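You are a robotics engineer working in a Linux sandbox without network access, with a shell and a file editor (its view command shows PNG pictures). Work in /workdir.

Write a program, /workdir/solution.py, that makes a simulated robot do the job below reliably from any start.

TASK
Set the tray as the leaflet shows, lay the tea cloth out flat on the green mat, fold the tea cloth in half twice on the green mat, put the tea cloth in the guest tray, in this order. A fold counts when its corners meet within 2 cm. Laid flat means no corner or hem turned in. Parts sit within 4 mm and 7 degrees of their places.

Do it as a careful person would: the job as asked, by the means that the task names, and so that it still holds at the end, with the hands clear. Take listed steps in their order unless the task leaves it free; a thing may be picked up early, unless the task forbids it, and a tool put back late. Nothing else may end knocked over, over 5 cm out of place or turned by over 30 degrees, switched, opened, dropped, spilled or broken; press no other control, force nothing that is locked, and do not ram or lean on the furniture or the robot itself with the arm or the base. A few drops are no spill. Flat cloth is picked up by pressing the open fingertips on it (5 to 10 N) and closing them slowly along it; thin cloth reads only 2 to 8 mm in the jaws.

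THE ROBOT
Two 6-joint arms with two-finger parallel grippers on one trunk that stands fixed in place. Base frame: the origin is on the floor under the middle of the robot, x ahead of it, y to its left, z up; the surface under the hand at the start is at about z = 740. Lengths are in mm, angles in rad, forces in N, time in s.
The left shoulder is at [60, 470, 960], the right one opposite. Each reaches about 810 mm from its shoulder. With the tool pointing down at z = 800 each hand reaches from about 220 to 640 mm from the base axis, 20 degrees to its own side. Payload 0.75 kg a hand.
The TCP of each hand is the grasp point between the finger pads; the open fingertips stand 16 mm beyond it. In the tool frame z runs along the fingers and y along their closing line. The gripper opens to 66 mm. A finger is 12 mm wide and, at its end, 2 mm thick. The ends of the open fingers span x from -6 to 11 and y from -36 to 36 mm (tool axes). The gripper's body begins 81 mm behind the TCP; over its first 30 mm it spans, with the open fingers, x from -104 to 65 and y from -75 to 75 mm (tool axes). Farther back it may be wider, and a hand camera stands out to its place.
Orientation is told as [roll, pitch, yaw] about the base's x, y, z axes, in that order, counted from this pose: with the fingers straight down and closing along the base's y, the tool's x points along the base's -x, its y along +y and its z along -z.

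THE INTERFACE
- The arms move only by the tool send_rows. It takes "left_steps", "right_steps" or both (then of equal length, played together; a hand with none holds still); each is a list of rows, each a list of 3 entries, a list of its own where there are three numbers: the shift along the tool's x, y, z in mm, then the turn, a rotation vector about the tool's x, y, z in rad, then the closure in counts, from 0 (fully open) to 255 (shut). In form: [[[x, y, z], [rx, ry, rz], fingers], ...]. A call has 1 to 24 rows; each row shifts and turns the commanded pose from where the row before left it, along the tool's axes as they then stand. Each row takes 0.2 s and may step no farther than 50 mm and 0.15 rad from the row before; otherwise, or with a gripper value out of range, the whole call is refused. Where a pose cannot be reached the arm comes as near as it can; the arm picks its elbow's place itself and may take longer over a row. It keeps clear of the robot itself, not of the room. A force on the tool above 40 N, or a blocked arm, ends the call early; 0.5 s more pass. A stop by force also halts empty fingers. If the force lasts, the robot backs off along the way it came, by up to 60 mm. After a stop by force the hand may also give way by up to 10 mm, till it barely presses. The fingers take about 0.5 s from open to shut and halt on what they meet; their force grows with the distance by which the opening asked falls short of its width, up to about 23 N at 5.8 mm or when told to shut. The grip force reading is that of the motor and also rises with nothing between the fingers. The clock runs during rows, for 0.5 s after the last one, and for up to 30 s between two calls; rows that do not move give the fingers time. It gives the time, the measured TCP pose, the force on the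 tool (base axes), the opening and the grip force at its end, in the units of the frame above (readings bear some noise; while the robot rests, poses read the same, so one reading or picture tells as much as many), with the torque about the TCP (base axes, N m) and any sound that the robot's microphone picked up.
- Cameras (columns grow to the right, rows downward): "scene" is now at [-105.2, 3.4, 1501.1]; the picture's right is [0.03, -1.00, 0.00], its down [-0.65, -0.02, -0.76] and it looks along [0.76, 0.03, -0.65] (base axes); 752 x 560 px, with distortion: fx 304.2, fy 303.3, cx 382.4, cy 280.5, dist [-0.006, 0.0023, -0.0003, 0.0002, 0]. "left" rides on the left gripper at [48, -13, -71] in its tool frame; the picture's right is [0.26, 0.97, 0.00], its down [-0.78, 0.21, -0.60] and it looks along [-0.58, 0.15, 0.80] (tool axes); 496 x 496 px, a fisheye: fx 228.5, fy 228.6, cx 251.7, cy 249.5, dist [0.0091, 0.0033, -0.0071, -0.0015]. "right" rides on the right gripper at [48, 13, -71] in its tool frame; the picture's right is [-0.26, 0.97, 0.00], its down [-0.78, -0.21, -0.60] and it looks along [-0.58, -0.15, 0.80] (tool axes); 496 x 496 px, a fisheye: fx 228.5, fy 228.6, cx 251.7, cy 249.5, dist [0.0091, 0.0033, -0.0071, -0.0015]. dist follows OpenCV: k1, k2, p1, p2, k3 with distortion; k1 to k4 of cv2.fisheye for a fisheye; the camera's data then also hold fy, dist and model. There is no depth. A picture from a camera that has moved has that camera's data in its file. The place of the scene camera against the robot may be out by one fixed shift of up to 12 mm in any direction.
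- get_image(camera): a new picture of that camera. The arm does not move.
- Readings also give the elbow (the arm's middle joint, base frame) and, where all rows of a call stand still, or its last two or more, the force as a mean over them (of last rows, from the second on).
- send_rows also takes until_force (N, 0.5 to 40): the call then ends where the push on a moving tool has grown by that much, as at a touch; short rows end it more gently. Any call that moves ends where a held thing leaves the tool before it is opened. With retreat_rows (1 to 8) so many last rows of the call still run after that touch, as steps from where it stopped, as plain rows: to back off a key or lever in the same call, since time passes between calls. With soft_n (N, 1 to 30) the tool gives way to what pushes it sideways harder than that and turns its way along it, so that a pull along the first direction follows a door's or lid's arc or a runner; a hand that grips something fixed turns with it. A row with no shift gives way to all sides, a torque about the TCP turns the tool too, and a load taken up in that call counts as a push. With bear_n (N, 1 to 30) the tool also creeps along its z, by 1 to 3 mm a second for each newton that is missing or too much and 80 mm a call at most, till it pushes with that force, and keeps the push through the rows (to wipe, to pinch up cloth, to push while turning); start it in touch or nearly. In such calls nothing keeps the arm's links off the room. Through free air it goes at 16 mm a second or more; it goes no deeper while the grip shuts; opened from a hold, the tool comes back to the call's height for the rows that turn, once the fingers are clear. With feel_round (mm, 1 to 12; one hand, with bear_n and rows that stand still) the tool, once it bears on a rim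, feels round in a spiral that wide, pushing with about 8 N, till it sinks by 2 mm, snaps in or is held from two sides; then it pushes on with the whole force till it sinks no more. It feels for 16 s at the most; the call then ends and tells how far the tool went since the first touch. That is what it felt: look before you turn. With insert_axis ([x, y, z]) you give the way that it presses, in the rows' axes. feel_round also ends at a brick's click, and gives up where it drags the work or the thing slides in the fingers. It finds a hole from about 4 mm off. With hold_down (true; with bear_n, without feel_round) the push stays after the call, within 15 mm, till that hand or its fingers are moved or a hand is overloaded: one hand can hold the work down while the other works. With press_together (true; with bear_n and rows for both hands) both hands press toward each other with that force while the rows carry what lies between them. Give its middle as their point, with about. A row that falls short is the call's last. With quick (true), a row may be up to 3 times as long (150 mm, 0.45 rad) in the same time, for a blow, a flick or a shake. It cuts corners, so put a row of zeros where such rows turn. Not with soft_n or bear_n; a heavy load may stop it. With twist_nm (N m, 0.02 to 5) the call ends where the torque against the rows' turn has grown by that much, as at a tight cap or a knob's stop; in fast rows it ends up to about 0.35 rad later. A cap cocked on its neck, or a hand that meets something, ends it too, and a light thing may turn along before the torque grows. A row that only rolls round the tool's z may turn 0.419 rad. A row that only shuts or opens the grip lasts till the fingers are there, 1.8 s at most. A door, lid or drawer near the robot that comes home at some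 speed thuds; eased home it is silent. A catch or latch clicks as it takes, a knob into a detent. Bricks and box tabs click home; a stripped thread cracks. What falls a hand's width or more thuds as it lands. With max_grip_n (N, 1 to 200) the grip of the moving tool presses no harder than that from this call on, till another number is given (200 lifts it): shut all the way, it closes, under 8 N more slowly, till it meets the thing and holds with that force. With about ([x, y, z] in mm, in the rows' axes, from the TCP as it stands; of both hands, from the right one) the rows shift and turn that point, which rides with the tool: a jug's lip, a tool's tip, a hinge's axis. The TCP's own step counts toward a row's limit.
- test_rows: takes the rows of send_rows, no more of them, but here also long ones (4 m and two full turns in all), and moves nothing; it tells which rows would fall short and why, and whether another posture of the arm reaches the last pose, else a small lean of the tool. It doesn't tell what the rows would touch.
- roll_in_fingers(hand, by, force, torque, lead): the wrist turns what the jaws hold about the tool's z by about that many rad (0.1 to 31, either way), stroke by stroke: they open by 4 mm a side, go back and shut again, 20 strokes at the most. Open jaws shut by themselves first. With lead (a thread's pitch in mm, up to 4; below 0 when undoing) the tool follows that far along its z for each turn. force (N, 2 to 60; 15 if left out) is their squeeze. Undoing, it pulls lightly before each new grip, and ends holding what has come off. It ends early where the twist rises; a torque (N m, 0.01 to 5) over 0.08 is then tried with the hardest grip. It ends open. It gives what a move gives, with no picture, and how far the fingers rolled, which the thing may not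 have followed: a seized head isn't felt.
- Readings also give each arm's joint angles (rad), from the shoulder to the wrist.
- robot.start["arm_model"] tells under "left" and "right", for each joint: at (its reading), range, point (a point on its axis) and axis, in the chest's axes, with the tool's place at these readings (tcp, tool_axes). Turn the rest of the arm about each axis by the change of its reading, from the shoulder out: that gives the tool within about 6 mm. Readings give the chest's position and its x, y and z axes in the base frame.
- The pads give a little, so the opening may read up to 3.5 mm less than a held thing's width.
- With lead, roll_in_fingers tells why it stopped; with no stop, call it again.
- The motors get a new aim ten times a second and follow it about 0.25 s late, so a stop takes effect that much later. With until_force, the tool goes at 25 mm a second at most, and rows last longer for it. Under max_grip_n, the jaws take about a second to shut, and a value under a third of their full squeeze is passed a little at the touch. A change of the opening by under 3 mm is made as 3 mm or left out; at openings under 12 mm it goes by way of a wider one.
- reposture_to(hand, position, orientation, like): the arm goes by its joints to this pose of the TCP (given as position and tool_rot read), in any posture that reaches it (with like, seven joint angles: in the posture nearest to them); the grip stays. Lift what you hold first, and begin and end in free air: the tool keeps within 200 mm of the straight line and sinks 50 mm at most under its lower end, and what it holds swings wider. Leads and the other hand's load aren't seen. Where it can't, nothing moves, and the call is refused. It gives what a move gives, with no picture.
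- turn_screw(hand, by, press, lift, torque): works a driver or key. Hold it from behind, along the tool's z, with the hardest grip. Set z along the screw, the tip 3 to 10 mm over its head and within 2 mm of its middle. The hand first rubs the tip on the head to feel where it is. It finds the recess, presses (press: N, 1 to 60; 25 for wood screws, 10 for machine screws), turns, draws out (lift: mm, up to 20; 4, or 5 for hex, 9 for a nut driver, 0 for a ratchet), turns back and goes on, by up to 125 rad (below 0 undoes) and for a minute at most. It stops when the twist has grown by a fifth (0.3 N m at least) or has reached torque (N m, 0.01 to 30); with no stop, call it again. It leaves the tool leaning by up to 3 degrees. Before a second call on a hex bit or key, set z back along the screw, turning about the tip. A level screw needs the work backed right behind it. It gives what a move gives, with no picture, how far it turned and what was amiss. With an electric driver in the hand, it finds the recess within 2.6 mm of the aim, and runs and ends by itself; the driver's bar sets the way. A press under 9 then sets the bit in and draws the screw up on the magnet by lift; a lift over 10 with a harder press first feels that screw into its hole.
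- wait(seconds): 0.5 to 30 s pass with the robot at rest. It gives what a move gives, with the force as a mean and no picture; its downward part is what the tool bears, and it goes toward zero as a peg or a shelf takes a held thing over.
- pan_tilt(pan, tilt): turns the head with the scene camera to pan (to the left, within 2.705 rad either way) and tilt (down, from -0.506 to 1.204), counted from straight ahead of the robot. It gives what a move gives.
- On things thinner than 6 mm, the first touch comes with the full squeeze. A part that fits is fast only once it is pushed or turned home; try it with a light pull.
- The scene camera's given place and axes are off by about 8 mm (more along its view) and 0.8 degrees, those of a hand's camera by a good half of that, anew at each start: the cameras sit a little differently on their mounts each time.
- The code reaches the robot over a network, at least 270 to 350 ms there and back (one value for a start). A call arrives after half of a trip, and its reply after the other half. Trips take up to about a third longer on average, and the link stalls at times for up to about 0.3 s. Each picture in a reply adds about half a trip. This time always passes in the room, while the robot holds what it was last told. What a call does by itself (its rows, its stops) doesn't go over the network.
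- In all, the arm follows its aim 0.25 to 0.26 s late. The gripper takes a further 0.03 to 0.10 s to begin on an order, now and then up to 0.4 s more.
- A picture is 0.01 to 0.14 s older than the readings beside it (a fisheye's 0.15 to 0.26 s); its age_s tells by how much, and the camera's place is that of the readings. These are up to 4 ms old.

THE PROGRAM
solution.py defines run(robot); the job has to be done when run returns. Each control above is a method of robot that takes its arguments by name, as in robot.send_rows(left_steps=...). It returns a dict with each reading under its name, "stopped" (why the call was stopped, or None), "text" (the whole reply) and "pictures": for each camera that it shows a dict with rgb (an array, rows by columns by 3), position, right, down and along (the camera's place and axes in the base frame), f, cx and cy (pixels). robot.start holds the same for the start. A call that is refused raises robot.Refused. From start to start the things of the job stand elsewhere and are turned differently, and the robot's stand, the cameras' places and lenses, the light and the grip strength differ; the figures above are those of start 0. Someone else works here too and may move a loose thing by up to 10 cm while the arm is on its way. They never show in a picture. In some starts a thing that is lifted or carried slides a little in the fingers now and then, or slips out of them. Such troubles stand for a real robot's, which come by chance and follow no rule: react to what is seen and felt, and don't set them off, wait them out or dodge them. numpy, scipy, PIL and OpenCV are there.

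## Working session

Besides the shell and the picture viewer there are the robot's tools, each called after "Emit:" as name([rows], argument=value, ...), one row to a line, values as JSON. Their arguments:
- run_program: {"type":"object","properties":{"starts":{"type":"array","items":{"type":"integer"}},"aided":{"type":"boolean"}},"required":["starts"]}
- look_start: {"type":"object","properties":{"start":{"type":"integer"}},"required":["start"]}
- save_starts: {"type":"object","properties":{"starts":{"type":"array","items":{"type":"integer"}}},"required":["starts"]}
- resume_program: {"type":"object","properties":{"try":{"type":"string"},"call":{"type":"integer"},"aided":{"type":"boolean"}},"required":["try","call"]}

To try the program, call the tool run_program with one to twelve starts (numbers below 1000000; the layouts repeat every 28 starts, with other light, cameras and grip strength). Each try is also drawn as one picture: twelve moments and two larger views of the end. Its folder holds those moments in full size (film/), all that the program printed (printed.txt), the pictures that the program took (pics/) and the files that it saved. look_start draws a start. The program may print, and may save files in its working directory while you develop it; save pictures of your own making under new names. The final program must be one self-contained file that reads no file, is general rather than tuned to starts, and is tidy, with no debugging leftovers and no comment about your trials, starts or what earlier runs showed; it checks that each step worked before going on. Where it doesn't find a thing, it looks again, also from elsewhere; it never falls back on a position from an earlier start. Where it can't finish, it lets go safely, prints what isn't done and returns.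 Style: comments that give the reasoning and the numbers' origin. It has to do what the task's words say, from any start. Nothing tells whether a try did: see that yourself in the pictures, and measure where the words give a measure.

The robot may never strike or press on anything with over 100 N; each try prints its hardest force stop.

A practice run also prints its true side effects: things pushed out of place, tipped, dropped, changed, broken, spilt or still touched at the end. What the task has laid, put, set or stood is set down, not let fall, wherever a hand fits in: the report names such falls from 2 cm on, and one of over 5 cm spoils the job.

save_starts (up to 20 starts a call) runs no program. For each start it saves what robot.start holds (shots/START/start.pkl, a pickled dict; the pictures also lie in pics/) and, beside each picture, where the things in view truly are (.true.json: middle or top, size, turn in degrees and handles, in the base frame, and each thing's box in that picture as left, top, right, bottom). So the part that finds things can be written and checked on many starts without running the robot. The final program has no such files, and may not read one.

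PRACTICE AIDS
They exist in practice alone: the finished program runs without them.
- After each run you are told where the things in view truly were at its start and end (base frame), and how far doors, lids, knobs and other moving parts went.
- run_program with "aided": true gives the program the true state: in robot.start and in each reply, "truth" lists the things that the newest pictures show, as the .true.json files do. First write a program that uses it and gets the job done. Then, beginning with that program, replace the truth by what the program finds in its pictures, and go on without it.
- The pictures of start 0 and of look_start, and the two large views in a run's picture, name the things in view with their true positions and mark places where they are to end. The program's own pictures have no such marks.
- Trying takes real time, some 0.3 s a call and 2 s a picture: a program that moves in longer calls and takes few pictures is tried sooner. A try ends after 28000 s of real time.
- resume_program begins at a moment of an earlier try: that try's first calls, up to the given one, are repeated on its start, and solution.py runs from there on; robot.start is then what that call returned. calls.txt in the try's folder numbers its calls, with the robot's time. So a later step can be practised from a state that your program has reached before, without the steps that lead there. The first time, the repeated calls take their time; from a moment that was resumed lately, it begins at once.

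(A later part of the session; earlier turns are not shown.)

```bash
kill -- -$(cat /tmp/bash_jobs.1000/1979c24ea7e8/pid) 2>&1; cd /workdir; wc -l src/*.py devhead.py; cat src/10_geometry.py src/20_pictures.py
```

```text
  146 src/10_geometry.py
  162 src/20_pictures.py
  180 src/30_calibration.py
  282 src/40_arms.py
   92 src/50_room.py
  147 src/70_seeing_cloth.py
  241 src/80_cloth.py
  231 src/82_spreading.py
  276 src/84_folding.py
    4 src/86_cloth.py
   85 devhead.py
 1846 total
import cv2
import numpy as np
from scipy.optimize import least_squares
from scipy.spatial.transform import Rotation

HANDS = ("left", "right")
SIDE = {"left": 1.0, "right": -1.0}
UP = np.array([0.0, 0.0, 1.0])
TABLE = 740.0                       # top of the table and of the mat


class Trouble(Exception):
    """A step could not be done; the text says which."""


# ---------------------------------------------------------------- geometry

def unit(v):
    v = np.asarray(v, float)
    return v / (np.linalg.norm(v, axis=-1, keepdims=True) + 1e-12)


def norm(v):
    return np.linalg.norm(v, axis=-1)


def at(xy, z):
    """The point(s) xy at height z."""
    xy = np.asarray(xy, float)[..., :2]
    return np.concatenate([xy, np.broadcast_to(np.asarray(z, float), xy.shape[:-1])[..., None]], -1)


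def heading(angle):
    return np.stack([np.cos(angle), np.sin(angle)], -1)


def bearing(v):
    return np.arctan2(v[..., 1], v[..., 0])


def wrap(angle, period=2 * np.pi):
    return (angle + period / 2) % period - period / 2


def turn(vector):
    return cv2.Rodrigues(np.asarray(vector, float))[0]


def turn_of(matrix):
    return Rotation.from_matrix(matrix).as_rotvec()


def about_z(a):
    c, s = np.cos(a), np.sin(a)
    return np.array([[c, -s, 0], [s, c, 0], [0, 0, 1.0]])


def about_y(a):
    c, s = np.cos(a), np.sin(a)
    return np.array([[c, 0, s], [0, 1.0, 0], [-s, 0, c]])


def tool_axes(yaw, tilt=0.0, toward=None):
    """Tool axes: fingers down, the hand camera looking along yaw, then the fingers
    swung by tilt toward the bearing `toward` (yaw itself if left out)."""
    toward = yaw if toward is None else toward
    swing = turn(tilt * np.array([np.sin(toward), -np.cos(toward), 0.0]))
    return swing @ about_z(yaw) @ np.diag([-1.0, 1.0, -1.0])


def yaw_of(axes):
    return bearing(axes[:, 1]) - np.pi / 2


def left_of(v):
    return np.stack([-v[..., 1], v[..., 0]], -1)


def rectangle(place, size):
    """Corners, counter-clockwise from the near right, of a rectangle at (x, y, yaw)."""
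    signs = np.array([[-1, -1], [1, -1], [1, 1], [-1, 1]]) * np.asarray(size) / 2
    return place[:2] + signs @ about_z(place[2])[:2, :2].T


def local(place, points):
    """Points in the axes of a thing at (x, y, yaw)."""
    return (np.asarray(points, float)[..., :2] - place[:2]) @ about_z(place[2])[:2, :2]


def world(place, points):
    return np.asarray(points, float) @ about_z(place[2])[:2, :2].T + place[:2]


# -------------------------------------------------------------- kinematics
# Lengths are those of robot.start["arm_model"] with all joints at zero. The
# reading's third joint is fixed and left out; the left arm's roll joints count
# the other way round.

SHOULDER = {"left": np.array([60.0, 470.0, 960.0]), "right": np.array([60.0, -470.0, 960.0])}
JOINT_SIGN = {"left": np.array([-1.0, 1, 1, -1, 1, -1]), "right": np.ones(6)}
UPPER_ARM = np.array([59.6, 0.0, 300.0])
FOREARM = 300.0
HAND = 199.7
# The joints' ranges less a margin; the elbow and the wrist also stay clear of straight.
JOINT_LOW = np.array([-2.9, -1.7, 0.47, -2.9, 0.2, -2.9])
JOINT_HIGH = np.array([2.9, 1.17, 3.0, 2.9, 2.1, 2.9])


def forward(hand, q):
    """TCP, tool axes, elbow and wrist at joint angles q."""
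    upper = about_z(q[0]) @ about_y(q[1])
    fore = upper @ about_y(q[2])
    axes = fore @ about_z(q[3]) @ about_y(q[4]) @ about_z(q[5])
    elbow = SHOULDER[hand] + upper @ UPPER_ARM
    wrist = elbow + FOREARM * fore[:, 2]
    return wrist + HAND * axes[:, 2], axes, elbow, wrist


def inverse(hand, position, axes):
    """Elbow-up joint angles for a pose, or None beyond the arm's length."""
    w = position - HAND * axes[:, 2] - SHOULDER[hand]
    a, kink = norm(UPPER_ARM), np.arctan2(UPPER_ARM[0], UPPER_ARM[2])
    cosine = (w @ w - a * a - FOREARM ** 2) / (2 * a * FOREARM)
    if abs(cosine) > 1:
        return None
    bend = np.arccos(cosine)
    q0 = np.arctan2(w[1], w[0])
    q1 = (np.arctan2(norm(w[:2]), w[2]) - kink
          - np.arctan2(FOREARM * np.sin(bend), a + FOREARM * cosine))
    q2 = bend + kink
    m = (about_z(q0) @ about_y(q1 + q2)).T @ axes
    return np.array([q0, q1, q2, np.arctan2(m[1, 2], m[0, 2]),
                     np.arccos(np.clip(m[2, 2], -1, 1)), np.arctan2(m[2, 1], -m[2, 0])])


def camera_mount(hand):
    """Nominal place and axes (right, down, along) of a hand camera in its tool frame."""
    s = SIDE[hand]
    along = unit([-0.5767, 0.1528 * s, 0.8025])
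    right = np.array([0.256 * s, 0.9667, 0.0])
    right = unit(right - along * (right @ along))
    return np.array([48.0, -12.7 * s, -70.7]), np.stack([right, np.cross(along, right), along], 1)


MOUNT = {hand: camera_mount(hand) for hand in HANDS}


# ---------------------------------------------------------------- pictures

def sample(image, pixels):
    """Image values at any array of (column, row) positions; zero outside."""
    pixels = np.asarray(pixels, np.float32)
    flat = pixels.reshape(-1, 2)
    padded = np.concatenate([flat, np.zeros((-len(flat) % 500 or 500, 2), np.float32)]).reshape(-1, 500, 2)
    values = cv2.remap(image, padded[..., 0], padded[..., 1], cv2.INTER_LINEAR)
    return values.reshape(-1, *image.shape[2:])[:len(flat)].reshape(*pixels.shape[:-1], *image.shape[2:])


class View:
    """A picture with its lens. position and axes begin as the robot gives them and
    are then replaced by the calibrated ones."""

    def __init__(self, name, shot):
        self.name = name
        self.image = cv2.GaussianBlur(np.asarray(shot["rgb"], np.float32), (0, 0), 0.7)
        self.position = self.given_position = np.array(shot["position"], float)
        axes = np.stack([shot["right"], shot["down"], shot["along"]], 1)
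        self.axes = self.given_axes = turn(turn_of(axes))
        self.centre = np.array([shot["cx"], shot["cy"]])
        self.focal = np.array([shot["f"], shot.get("fy", shot["f"])])
        self.fisheye = shot.get("model") == "fisheye"
        self.k = np.array(shot.get("dist", np.zeros(5)), float)
        if name in HANDS:
            shift, mount = MOUNT[name]
            tool = self.axes @ mount.T
            self.joints = inverse(name, self.position - tool @ shift, tool)

    def _stretch(self, t):
        """Radial factor of the lens at angle (fisheye) or tangent t."""
        k, t2 = self.k, t * t
        if self.fisheye:
            return 1 + t2 * (k[0] + t2 * (k[1] + t2 * (k[2] + t2 * k[3])))
        return 1 + t2 * (k[0] + t2 * (k[1] + t2 * k[4]))

    def project(self, points):
        p = (np.asarray(points, float) - self.position) @ self.axes
        r = norm(p[..., :2]) + 1e-9
        t = np.minimum(np.arctan2(r, p[..., 2]), 1.4)
        t = t if self.fisheye else np.minimum(np.tan(t), 2.5)
        return self.centre + self.focal * p[..., :2] * (t * self._stretch(t) / r)[..., None]

    def rays(self, pixels):
        """Unit rays through pixels, in the camera's axes."""
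        p = (np.asarray(pixels, float) - self.centre) / self.focal
        r = norm(p) + 1e-9
        t = r
        for _ in range(5):
            t = r / self._stretch(t)
        t = t if self.fisheye else np.arctan(t)
        return at(p * (np.sin(t) / r)[..., None], np.cos(t))

    def on_plane(self, pixels, z):
        rays = self.rays(pixels) @ self.axes.T
        return self.position + rays * ((z - self.position[2]) / np.minimum(rays[..., 2], -1e-3))[..., None]

    def colours(self, points):
        return sample(self.image, self.project(points))


class Plan:
    """A view redrawn from straight above on the level plane z; rows run along x."""

    def __init__(self, view, centre, size, z, scale):
        self.scale = scale
        self.origin = np.asarray(centre, float)[:2] - np.asarray(size) / 2
        rows, columns = (np.broadcast_to(size, 2) / scale).astype(int)
        self.grid = self.origin + scale * np.moveaxis(np.mgrid[:rows, :columns], 0, -1)
        self.image = view.colours(at(self.grid, z))

    def blobs(self, mask, least_area):
        """Outlines (mm) of the mask's patches of at least that many mm2, largest first."""
        found = cv2.findContours(mask.astype(np.uint8), cv2.RETR_EXTERNAL, cv2.CHAIN_APPROX_NONE)[0]
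        found = [c for c in found if cv2.contourArea(c) * self.scale ** 2 >= least_area]
        found.sort(key=cv2.contourArea, reverse=True)
        return [self.origin + self.scale * c[:, 0, ::-1] for c in found]


def area(outline):
    return cv2.contourArea(np.asarray(outline, np.float32))


def opened(mask, size):
    kernel = cv2.getStructuringElement(cv2.MORPH_ELLIPSE, (size, size))
    return cv2.morphologyEx(mask.astype(np.uint8), cv2.MORPH_OPEN, kernel) > 0


def closed(mask, size):
    kernel = cv2.getStructuringElement(cv2.MORPH_ELLIPSE, (size, size))
    return cv2.morphologyEx(mask.astype(np.uint8), cv2.MORPH_CLOSE, kernel) > 0


# Surfaces are told apart by a = log(G/R) and b = log(B/G), which shadows and exposure
# leave alone. Their usual (a, b): mat (0.17, -0.40), table (-0.11, -0.30), wood (-0.40,
# -0.70), cloth (0.15, 0.30). The limits lie between these and allow for colour casts.

MAT_COLOUR = np.array([89.0, 106.0, 70.0])      # each camera's gains make the mat look so


def chroma(image):
    logs = np.log(image + 3.0)
    return logs[..., 1] - logs[..., 0], logs[..., 2] - logs[..., 1]


def is_mat(image):
    a, b = chroma(image)
    return (a > 0.06) & (a < 0.3) & (b < -0.22) & (image[..., 1] > 30)


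def is_table(image):
    a, b = chroma(image)
    return (a < -0.02) & (a > -0.21) & (b < -0.15) & (b > -0.46) & (image[..., 0] > 70)


def is_wood(image):
    a, b = chroma(image)
    return (a < -0.24) & (b < -0.42) & (image[..., 0] > 45)


def is_blue(image):
    return (chroma(image)[1] > 0.06) & (image[..., 2] > image[..., 0] + 7)


def is_pale(image, limit=-0.25):
    """Less yellow than table, mat and wood: paper, china, the cloth's stripes and sheen."""
    return (chroma(image)[1] > limit) & (image.max(-1) > 45)


def is_bamboo(image):
    a, b = chroma(image)
    return (a < -0.1) & (a > -0.6) & (b < -0.52) & (image[..., 0] > 45)


def is_finger(image):
    return image.max(-1) < 42


def is_lit(image):
    return image.max(-1) > 60


def border(image, inside, outside, gap=4):
    """Sub-pixel points where one kind of surface gives way to another, with outward normals."""
    found = cv2.findContours(opened(inside(image), 3).astype(np.uint8), cv2.RETR_LIST, cv2.CHAIN_APPROX_NONE)[0]
    found = [c[:, 0].astype(float) for c in found if len(c) > 60]
    if not found:
        return np.zeros((0, 2)), np.zeros((0, 2))
    points = np.concatenate([c[::2] for c in found])
    along = np.concatenate([(np.roll(c, -4, 0) - np.roll(c, 4, 0))[::2] for c in found])
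    normals = unit(along[:, ::-1] * [-1, 1])
    steps = np.arange(-gap, gap + 1.01, 0.5)
    cuts = sample(image, points[:, None] + steps[:, None] * normals[:, None])
    clean = inside(cuts[:, :2]).all(1) & outside(cuts[:, -2:]).all(1)
    points, normals, cuts = points[clean], normals[clean], cuts[clean]
    change = cuts[:, -1] - cuts[:, 0]
    share = np.einsum("nsk,nk->ns", cuts - cuts[:, :1], change) / (change ** 2).sum(1)[:, None]
    offsets = steps[-1] - 0.5 * (np.clip(share, 0, 1).sum(1) - 0.5)
    return points + offsets[:, None] * normals, normals
```

```bash
cd /workdir; cat src/30_calibration.py src/40_arms.py
```

```text
# ------------------------------------------------------------- calibration
# The readings are off by degrees, but in a steady way: each joint has an offset, each
# arm's foot and each camera a small shift. These are fitted at the start, together with
# the places of mat and tray, so that the edges of mat, tray and fingertips fall where
# the pictures show them. All later work is done in the frame that results.

MAT_SIZE = np.array([380.0, 400.0])
TRAY_SIZE = np.array([300.0, 206.0])
TRAY_TOP = TABLE + 16.0
# A fingertip's outline in the tool frame, with y counted outward from its pad: the
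# tip's two corners, a point up its back and one up its pad. Triangulated from hand
# pictures at several openings; the finger on the camera's side comes first.
FINGERTIP = np.array([
    [[8.43, 0.48, 17.97], [-1.24, 0.02, 16.33], [13.38, 12.06, -7.6], [-12.37, 3.21, -11.6]],
    [[8.45, 0.11, 16.77], [-1.44, -0.07, 16.35], [12.49, 14.37, -7.6], [-11.76, 2.85, -11.6]]])
TIP = np.array([3.5, 0.0, 16.5])    # the middle between the fingertips

# What is fitted, and how far (mm, rad) it is expected to lie from the given value.
ARM_SPREAD = np.r_[0.02, 0.02, 0.02, 0.05, 0.05, 0.06,     # joint offsets
                   5, 5, 4, 0.005, 0.005,                  # the foot's shift and lean
                   4, 4, 4, 0.005, 0.005, 0.005]           # the camera on its mount
SPREAD = {"left": ARM_SPREAD, "right": ARM_SPREAD, "scene": np.r_[9, 9, 9, 0.01, 0.01, 0.01],
          "mat": np.r_[40, 40, 0.1], "tray": np.r_[40, 40, 0.1]}


class Calibration:
    def __init__(self, mat, tray):
        self.guess = {name: np.zeros(len(spread)) for name, spread in SPREAD.items()}
        self.guess.update(mat=np.array(mat, float), tray=np.array(tray, float))
        self.value = {name: guess.copy() for name, guess in self.guess.items()}
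        self.sightings = []
        self.gain = {}

    def tool(self, hand, q):
        """True TCP and tool axes at read joint angles."""
        x = self.value[hand]
        position, axes = forward(hand, q + x[:6])[:2]
        lean = turn([x[9], x[10], 0])
        return SHOULDER[hand] + x[6:9] + lean @ (position - SHOULDER[hand]), lean @ axes

    def joints(self, hand, position, axes):
        """The joint readings at which the tool truly has this pose; None if out of reach."""
        x = self.value[hand]
        back = turn([x[9], x[10], 0]).T
        q = inverse(hand, SHOULDER[hand] + back @ (position - SHOULDER[hand] - x[6:9]), back @ axes)
        if q is None or (q - x[:6] < JOINT_LOW).any() or (q - x[:6] > JOINT_HIGH).any():
            return None
        return q - x[:6]

    def mount(self, hand):
        x = self.value[hand]
        return MOUNT[hand][0] + x[11:14], turn(x[14:17]) @ MOUNT[hand][1]

    def place(self, view):
        """Give a view its true position and axes."""
        if view.name in HANDS:
            view.tcp, view.tool = self.tool(view.name, view.joints)
            shift, axes = self.mount(view.name)
            view.position, view.axes = view.tcp + view.tool @ shift, view.tool @ axes
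        else:
            x = self.value["scene"]
            view.position, view.axes = view.given_position + x[:3], turn(x[3:]) @ view.given_axes
        return view

    def _edges(self, kind, view):
        """The model's edges as (from, to), each with its surface on the left as seen."""
        if kind == "fingers":
            lines = []
            for s in (1.0, -1.0):
                near, far, back, pad = (FINGERTIP[int(s == SIDE[view.name])] + [0, view.opening / 2, 0]) * [1, s, 1]
                lines += [np.array(line)[::int(s)] for line in ((back, near), (near, far), (far, pad))]
            return view.tcp + np.array(lines) @ view.tool.T
        corners = rectangle(self.value[kind], MAT_SIZE if kind == "mat" else TRAY_SIZE)
        lines = at(np.stack([corners, np.roll(corners, -1, 0)], 1), TABLE)
        if kind == "mat":
            return lines[[0, 2, 3]]     # the leaflet may stand on the far edge
        facing = np.cross(lines[:, 1] - lines[:, 0], view.position - lines[:, 0])[:, 2] < 0
        lines[~facing, :, 2] = TRAY_TOP
        return lines

    def balance(self, views):
        """Take one camera's colour cast and exposure from the middle of the mat."""
        points = at(world(self.value["mat"], np.mgrid[-130:130:10, -130:130:10].reshape(2, -1).T), TABLE)
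        colours = np.concatenate([view.colours(points) for view in views])
        green = (colours[:, 1] > 50) & (colours[:, 1] > colours[:, 0]) & (colours[:, 1] > colours[:, 2])
        if green.sum() > 100:
            gain = self.gain[views[0].name] = np.float32(MAT_COLOUR / np.median(colours[green], 0))
            for view in views:
                view.image *= gain

    def add(self, view):
        kinds = [("mat", is_mat, is_table, 4), ("tray", is_wood, is_table, 4)]
        if view.name in HANDS:
            kinds.append(("fingers", is_finger, is_lit, 3))
        for kind, inside, outside, gap in kinds:
            pixels, normals = border(view.image, inside, outside, gap)
            rays = view.rays(pixels)
            self.sightings.append((view, kind, rays, unit(view.rays(pixels + normals) - rays)))

    def _match(self, sighting, gate):
        """The border points within gate (rad) of a model edge that runs their way, and which."""
        view, kind, rays, normals = sighting
        lines = self._edges(kind, self.place(view)) - view.position
        planes = unit(np.cross(lines[:, 0], lines[:, 1]))
        seen = rays @ view.axes.T
        across = np.cross(planes[None], seen[:, None])
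        span = lines[:, 1] - lines[:, 0]
        share = -(across * lines[:, 0]).sum(-1) / ((across * span).sum(-1) + 1e-12)
        ahead = ((lines[:, 0] + share[..., None] * span) * seen[:, None]).sum(-1) > 0
        margin = 0.12 if kind == "fingers" else 0.04
        fits = ahead & (abs(share - 0.5) < 0.5 - margin) & (normals @ view.axes.T @ planes.T > 0.85)
        miss = np.where(fits, abs(seen @ planes.T), np.inf)
        good = miss.min(1) < gate
        return view, kind, rays[good], miss.argmin(1)[good]

    def _misses(self, match):
        view, kind, rays, which = match
        lines = self._edges(kind, self.place(view)) - view.position
        return (rays @ view.axes.T * unit(np.cross(lines[:, 0], lines[:, 1]))[which]).sum(1)

    def solve(self, gates=(0.2, 0.12, 0.06, 0.03, 0.015, 0.008, 0.006, 0.006)):
        """Gauss-Newton with a gate that narrows. Returns the number of points that fit,
        by camera and kind."""
        first = dict(zip(SPREAD, np.cumsum([0] + [len(s) for s in SPREAD.values()])))
        spread = np.concatenate(list(SPREAD.values()))
        for gate in gates:
            # Other wood lies near the tray, so it is matched only once the mat has been.
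            matches = [self._match(s, gate) for s in self.sightings if s[1] != "tray" or gate < 0.1]
            matches = [m for m in matches if len(m[3]) > 5]
            for _ in range(2):
                normal = np.eye(len(spread))
                slope = np.concatenate([self.value[n] - self.guess[n] for n in SPREAD]) / spread
                for match in matches:
                    miss = self._misses(match)
                    jacobian = np.zeros((len(miss), len(spread)))
                    for name in (match[0].name, match[1]):
                        for i, step in enumerate(SPREAD.get(name, ())):
                            self.value[name][i] += 1e-3 * step
                            jacobian[:, first[name] + i] = (self._misses(match) - miss) / 1e-3
                            self.value[name][i] -= 1e-3 * step
                    # Points along one edge share their errors: an edge counts as 10 points at most.
                    counts = np.bincount(match[3])[match[3]]
                    weight = np.minimum(1, 10 / counts) / ((gate / 3) ** 2 + miss ** 2)
                    normal += jacobian.T @ (weight[:, None] * jacobian)
                    slope += jacobian.T @ (weight * miss)
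                change = -np.linalg.solve(normal, slope) * spread
                for name in SPREAD:
                    self.value[name] += change[first[name]:first[name] + len(SPREAD[name])]
        fitted = {}
        for view, kind, rays, _ in matches:
            fitted[view.name, kind] = fitted.get((view.name, kind), 0) + len(rays)
        return fitted


def box_of(outline):
    """Place (x, y, yaw within 45 degrees) and size of the smallest rectangle round an outline."""
    centre, size, angle = cv2.minAreaRect(np.asarray(outline, np.float32))
    yaw = wrap(np.radians(angle), np.pi / 2)
    swapped = abs(wrap(np.radians(angle) - yaw, np.pi)) > 1
    return np.r_[centre, yaw], np.array(size[::-1] if swapped else size)


def find_mat_and_tray(scene):
    """Rough places of mat and tray in a scene picture; None for what is not there."""
    plan = Plan(scene, (500, 0), (700, 1500), TABLE, 3.0)
    mat = tray = None
    for outline in plan.blobs(opened(is_mat(plan.image), 5), 0.5 * MAT_SIZE.prod())[:1]:
        mat, size = box_of(outline)
        mat[:2] = world(mat, (MAT_SIZE - size) / 2)     # measured from the near right corner
    least = 0.25
    for outline in plan.blobs(opened(is_wood(plan.image), 5), 0.6 * TRAY_SIZE.prod()):
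        place, size = box_of(outline)
        if size[1] > size[0]:
            place[2], size = wrap(place[2] + np.pi / 2, np.pi), size[::-1]
        misfit = abs(np.log(size / TRAY_SIZE)).max()
        if misfit < least:
            tray, least = place, misfit
    return mat, tray


# ------------------------------------------------------------------ motion
# A joint comes to rest short of its aim by its friction, and the shoulder and elbow sag.
# Both were read off joint angles against commands and are added to the aim beforehand.

FRICTION = np.array([2.3, 12.5, 7.0, 2.5, 3.0, 2.5]) * 1e-3     # rad
TAKE_UP = np.array([2.0, 2.0, 5.0, 4.0, 4.0, 4.0]) * 1e-3       # travel over which it is added
STIFFNESS = 2.0                         # N per mm that the aim lies below a surface
FULL_OPEN = 66.0
FAST, STEADY, SLOW = 34.0, 20.0, 8.0    # mm a row
TURN_ARM = 300.0                        # a turn of 1 rad counts as so many mm of path


def sag(hand, q):
    elbow, wrist = (norm((p - SHOULDER[hand])[:2]) for p in forward(hand, q)[2:])
    return np.array([0, 2.3e-5 * (elbow + 1.4 * wrist), 2.7e-5 * (wrist - elbow), 0, 0, 0])


def between(a, b, share):
    """The pose that share of the way from pose a to pose b."""
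    return a[0] + share * (b[0] - a[0]), a[1] @ turn(share * turn_of(a[1].T @ b[1]))


class Arms:
    """Both arms in the calibrated frame. A pose is (fingertips' middle, tool axes)."""

    def __init__(self, robot):
        self.robot = robot
        self.calibration = Calibration(np.zeros(3), np.zeros(3))
        self.q, self.opening, self.force = {}, {}, {}
        self._read(robot.start)
        self.aim = {hand: self.q[hand] - sag(hand, self.q[hand]) for hand in HANDS}
        self.closure = {hand: 0 for hand in HANDS}

    def _read(self, reply):
        self.reply = reply
        for hand in HANDS:
            axes = Rotation.from_euler("xyz", reply[hand + "_tool_rot"]).as_matrix() @ tool_axes(0.0)
            q = inverse(hand, np.array(reply[hand + "_position"], float), axes)
            read = np.array(reply[hand + "_joint angles"])[[0, 1, 3, 4, 5, 6]] * JOINT_SIGN[hand]
            self.q[hand] = q if q is not None and abs(q - read).max() < 0.02 else read
            self.opening[hand] = reply[hand + "_grip_width"]
            self.force[hand] = np.array(reply.get(hand + "_mean force", reply[hand + "_contact_force"]))

    def pose(self, hand, q=None):
        position, axes = self.calibration.tool(hand, self.q[hand] if q is None else q)
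        return position + axes @ TIP, axes

    def joints(self, hand, pose):
        return self.calibration.joints(hand, pose[0] - pose[1] @ TIP, pose[1])

    def look(self, camera):
        view = View(camera, self.robot.get_image(camera=camera)["pictures"][camera])
        view.opening = self.opening.get(camera)
        view.image *= self.calibration.gain.get(camera, 1)
        return self.calibration.place(view)

    def _send(self, aims, bearable="as was asked", **options):
        """Play joint aims, one a row and hand. Returns whether it was stopped for the bearable reason."""
        count = len(next(iter(aims.values())))
        size = int(np.ceil(count / np.ceil(count / 24)))
        for first in range(0, count, size):
            steps = {}
            for hand, series in aims.items():
                steps[hand + "_steps"] = rows = []
                position, axes = forward(hand, self.aim[hand])[:2]
                for aim, closure in series[first:first + size]:
                    ahead, turned = forward(hand, aim)[:2]
                    shift, twist = (ahead - position) @ axes, turn_of(axes.T @ turned)
                    rows.append([shift.round(3).tolist(), twist.round(5).tolist(), int(closure)])
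                    position, axes, self.aim[hand], self.closure[hand] = ahead, turned, aim, closure
            reply = self.robot.send_rows(**steps, **options)
            self._read(reply)
            if reply["stopped"]:
                for hand in aims:       # a stop sets the command to the measured pose
                    self.aim[hand] = self.q[hand].copy()
                if bearable not in reply["stopped"]:
                    raise Trouble("a move was " + reply["stopped"].split(";")[0])
                return True
        return False

    def _track(self, hand, poses, lengths, shares):
        """Joint angles at those shares of a chain of straight lines from the present pose."""
        chain = [self.pose(hand)] + poses
        ends = np.r_[0, np.cumsum(lengths)]
        track = []
        for s in shares * ends[-1]:
            i = min(np.searchsorted(ends, s, "right"), len(poses)) - 1
            track.append(self.joints(hand, between(chain[i], chain[i + 1], (s - ends[i]) / lengths[i])))
        if track[-1] is None:
            raise Trouble("the %s hand can't reach %s" % (hand, poses[-1][0].round()))
        # Where the line leaves the arm's range, the joints go straight across the gap.
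        track = [self.q[hand]] + track
        known = [i for i, q in enumerate(track) if q is not None]
        return np.array([np.interp(np.arange(1, len(track)), known, [track[i][j] for i in known])
                         for j in range(6)]).T

    def _lengths(self, hand, poses):
        chain = [self.pose(hand)] + poses
        return [max(norm(b[0] - a[0]), TURN_ARM * norm(turn_of(a[1].T @ b[1])), 1e-3)
                for a, b in zip(chain, chain[1:])]

    def move(self, paths, speed=FAST, opening=None, free=True, **options):
        """Move hands through poses: paths is {hand: pose or list of poses}. Paths with equally
        many poses keep step. opening is one width, or two between which it changes on the way.
        free says that the hands end clear of everything."""
        paths = {hand: path if isinstance(path, list) else [path] for hand, path in paths.items()}
        lengths = {hand: self._lengths(hand, path) for hand, path in paths.items()}
        if len({len(path) for path in paths.values()}) == 1:
            lengths = dict.fromkeys(paths, np.max(list(lengths.values()), 0))
        length = max(sum(legs) for legs in lengths.values())
        count = int(np.ceil(length / speed))
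        while True:
            # Ease in and out, so that nothing swings and the joints end on their friction's edge.
            pace = np.ones(count)
            if length > 8:
                pace = np.r_[0.5, pace[1:], 0.55, 0.25]
            shares = np.cumsum(pace) / pace.sum()
            tracks = {hand: self._track(hand, path, lengths[hand], shares) for hand, path in paths.items()}
            aims, leans = {}, {}
            for hand, track in tracks.items():
                closures = [self.closure[hand] if opening is None else
                            self.counts(np.interp(share, (0, 1), np.broadcast_to(opening, 2))) for share in shares]
                before = self.q[hand]
                lean = np.clip((self.aim[hand] + sag(hand, before) - before) / FRICTION, -1, 1)
                aims[hand], sure = [], np.zeros(6)
                for q, closure in zip(track, closures):
                    lean = np.clip(lean + (q - before) / TAKE_UP, -1, 1)
                    sure = np.where((q - before) * lean >= 0, sure + abs(q - before), 0)
                    aims[hand].append((q - sag(hand, q) + lean * FRICTION, closure))
                    before = q
                leans[hand] = lean, sure > 2 * TAKE_UP
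            if all(self._within_a_row(hand, aims[hand]) for hand in aims):
                break
            count += 1 + count // 4
        gaps = [hands_apart([self.pose(hand, tracks[hand][i] if hand in tracks else None) for hand in HANDS])
                for i in range(len(shares))]
        if min(gaps) < min(-4.0, gaps[0] - 1):      # the model is some 15 mm too fat
            raise Trouble("the hands would touch each other")
        stopped = self._send(aims, **options)
        if free and not stopped:
            # What a joint still lacks is a steady error of the aim; later moves make up for it.
            for hand, (lean, moved) in leans.items():
                resting = self.q[hand] - sag(hand, self.q[hand]) + lean * FRICTION
                self.aim[hand] = np.where(moved, resting, self.aim[hand])
        return stopped

    def _within_a_row(self, hand, aims):
        poses = [forward(hand, aim)[:2] for aim in [self.aim[hand]] + [a[0] for a in aims]]
        return all(norm(b[0] - a[0]) < 49 and norm(turn_of(a[1].T @ b[1])) < 0.147
                   for a, b in zip(poses, poses[1:]))

    def centre(self, targets, offset=np.zeros(3), within=0.7):
        """Bring the fingertips, or a point at that offset from them in the tool's axes, over
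        {hand: (x, y)}. Only the arm's foot and the wrist turn: they have little friction."""
        def spot(hand, q):
            position, axes = self.calibration.tool(hand, q)
            return (position + axes @ (TIP + offset))[:2]

        for _ in range(4):
            aims = {}
            for hand, target in targets.items():
                here = spot(hand, self.q[hand])
                if norm(target[:2] - here) > within:
                    joints = np.eye(6)[[0, 4]]
                    levers = np.array([spot(hand, self.q[hand] + 1e-3 * j) - here for j in joints]) / 1e-3
                    change = np.linalg.solve(levers.T, target[:2] - here) @ joints
                    aims[hand] = [(self.aim[hand] + np.clip(1.1 * change, -0.03, 0.03), self.closure[hand])]
            if not aims:
                break
            self._send(aims)

    @staticmethod
    def counts(opening):
        return int(round(255 * (1 - np.clip(opening / FULL_OPEN, 0, 1))))

    def grip(self, hands, openings, **options):
        """Rows that stand still and take the fingers through these openings (mm)."""
        self._send({hand: [(self.aim[hand], self.counts(w)) for w in openings] for hand in hands}, **options)

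    def glide(self, hands, openings):
        """The same at an even 0.2 s a row: a slight roll to and fro keeps rows from waiting."""
        roll = np.array([0, 0, 0, 0, 0, 0.002])
        aims = {hand: self.aim[hand] for hand in hands}
        rows = {hand: [(aims[hand] + i % 2 * roll, self.counts(w)) for i, w in enumerate(openings)] for hand in hands}
        # Cloth that brushes the pads while it buckles can count as a thing that got lost.
        if self._send(rows, "left the tool"):
            self._send({hand: rows[hand][-1:] for hand in hands}, "left the tool")

    def press(self, hands, force):
        """With the fingertips on something, shift their aim until they push with about that force.
        Returns how far each aim was raised."""
        raised = dict.fromkeys(hands, 0.0)
        for _ in range(5):
            aims = {}
            for hand in hands:
                step = np.clip((self.force[hand][2] - force) / STIFFNESS, -4, 3)
                position, axes = forward(hand, self.aim[hand])[:2]
                aim = inverse(hand, position + step * UP, axes)
                if abs(step) > 1.2 and aim is not None:
                    aims[hand] = [(aim, self.closure[hand])]
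                    raised[hand] += step
            if not aims:
                break
            self._send(aims)
        return raised

    def reaches(self, hand, pose):
        """Whether the pose leaves every joint room for corrections."""
        q = self.joints(hand, pose)
        return q is not None and (q > JOINT_LOW + 0.09).all() and (q < JOINT_HIGH - 0.06).all()

    def swung(self, hand, point, axes, least=0.0, most=1.3):
        """A pose at point: these axes with the fingers swung away from the shoulder (close by,
        toward it) just as far as the reach needs. None if there is none."""
        outward = bearing(point - SHOULDER[hand])
        for tilt in sorted(np.arange(least - 0.6, most + 1e-6, 0.03), key=lambda tilt: abs(tilt - least)):
            pose = np.array(point, float), turn(tilt * np.array([np.sin(outward), -np.cos(outward), 0])) @ axes
            if self.reaches(hand, pose):
                return pose
        return None

    def reaching(self, hand, point, yaw=None, least=0.0, most=1.0):
        """The same from upright fingers."""
        yaw = bearing(point - SHOULDER[hand]) if yaw is None else yaw
        return self.swung(hand, point, tool_axes(yaw), least, most)

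    def parked(self, hand):
        """Beside the table's middle, where the hand hides nothing from the scene camera."""
        return np.array([290.0, 640.0 * SIDE[hand], 985.0]), tool_axes(0.0)

    def park(self, hands=HANDS):
        paths = {}
        for hand in hands:
            position, axes = self.pose(hand)
            # Up first: at 900 the fingertips clear all that stands on the table.
            rise = self.swung(hand, at(position, 900.0), axes) if position[2] < 880 else None
            paths[hand] = ([rise] if rise else []) + [self.parked(hand)]
        self.move(paths)


def calibrate(arms):
    """Find mat and tray, and fit the errors of arms and cameras."""
    arms.park()
    for pan, tilt in ((0.0, 0.85), (0.0, 0.7), (0.25, 0.95), (-0.25, 0.95)):
        arms.robot.pan_tilt(pan=pan, tilt=tilt)
        arms.robot.wait(seconds=0.5)
        scene = arms.look("scene")
        mat, tray = find_mat_and_tray(scene)
        if mat is not None and tray is not None:
            break
    else:
        raise Trouble("the green mat or the guest tray was not found")
    calibration = arms.calibration = Calibration(mat, tray)
    views = {"scene": [scene], "left": [], "right": []}
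    # Each hand looks at the edges from places and turns that move every joint. Entries:
    # x from the mat's middle, y from it toward the hand's side, height, yaw inward, tilt.
    near_mat = [(-160, 40, 980, 0.2, 0.0), (-60, 20, 900, 0.9, 0.4), (-150, 0, 890, -0.1, 0.0)]
    aside = [(-130, 290, 960, 0.5, 0.0), (0, 270, 900, 0.8, 0.0), (-140, 250, 900, 0.0, 0.35)]
    for first in HANDS:
        for stations in zip(near_mat, aside):
            poses = {}
            for hand in HANDS:
                x, y, z, yaw, tilt = stations[hand != first]
                point = at(mat[:2] + [x, y * SIDE[hand]], z)
                point[0] = np.clip(point[0], 280, 430)      # short of the leaflet
                poses[hand] = arms.reaching(hand, point, -yaw * SIDE[hand], tilt)
            arms.move({hand: pose for hand, pose in poses.items() if pose})
            arms.grip(HANDS, [FULL_OPEN])
            for hand in HANDS:
                views[hand].append(arms.look(hand))
    for series in views.values():
        calibration.balance(series)
        for view in series:
            calibration.add(view)
    fitted = calibration.solve()
    calibration.sightings = []
    for hand in HANDS:
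        if fitted.get((hand, "mat"), 0) < 200 or fitted.get((hand, "fingers"), 0) < 100:
            raise Trouble("the %s hand's camera could not be calibrated" % hand)
    return fitted
```

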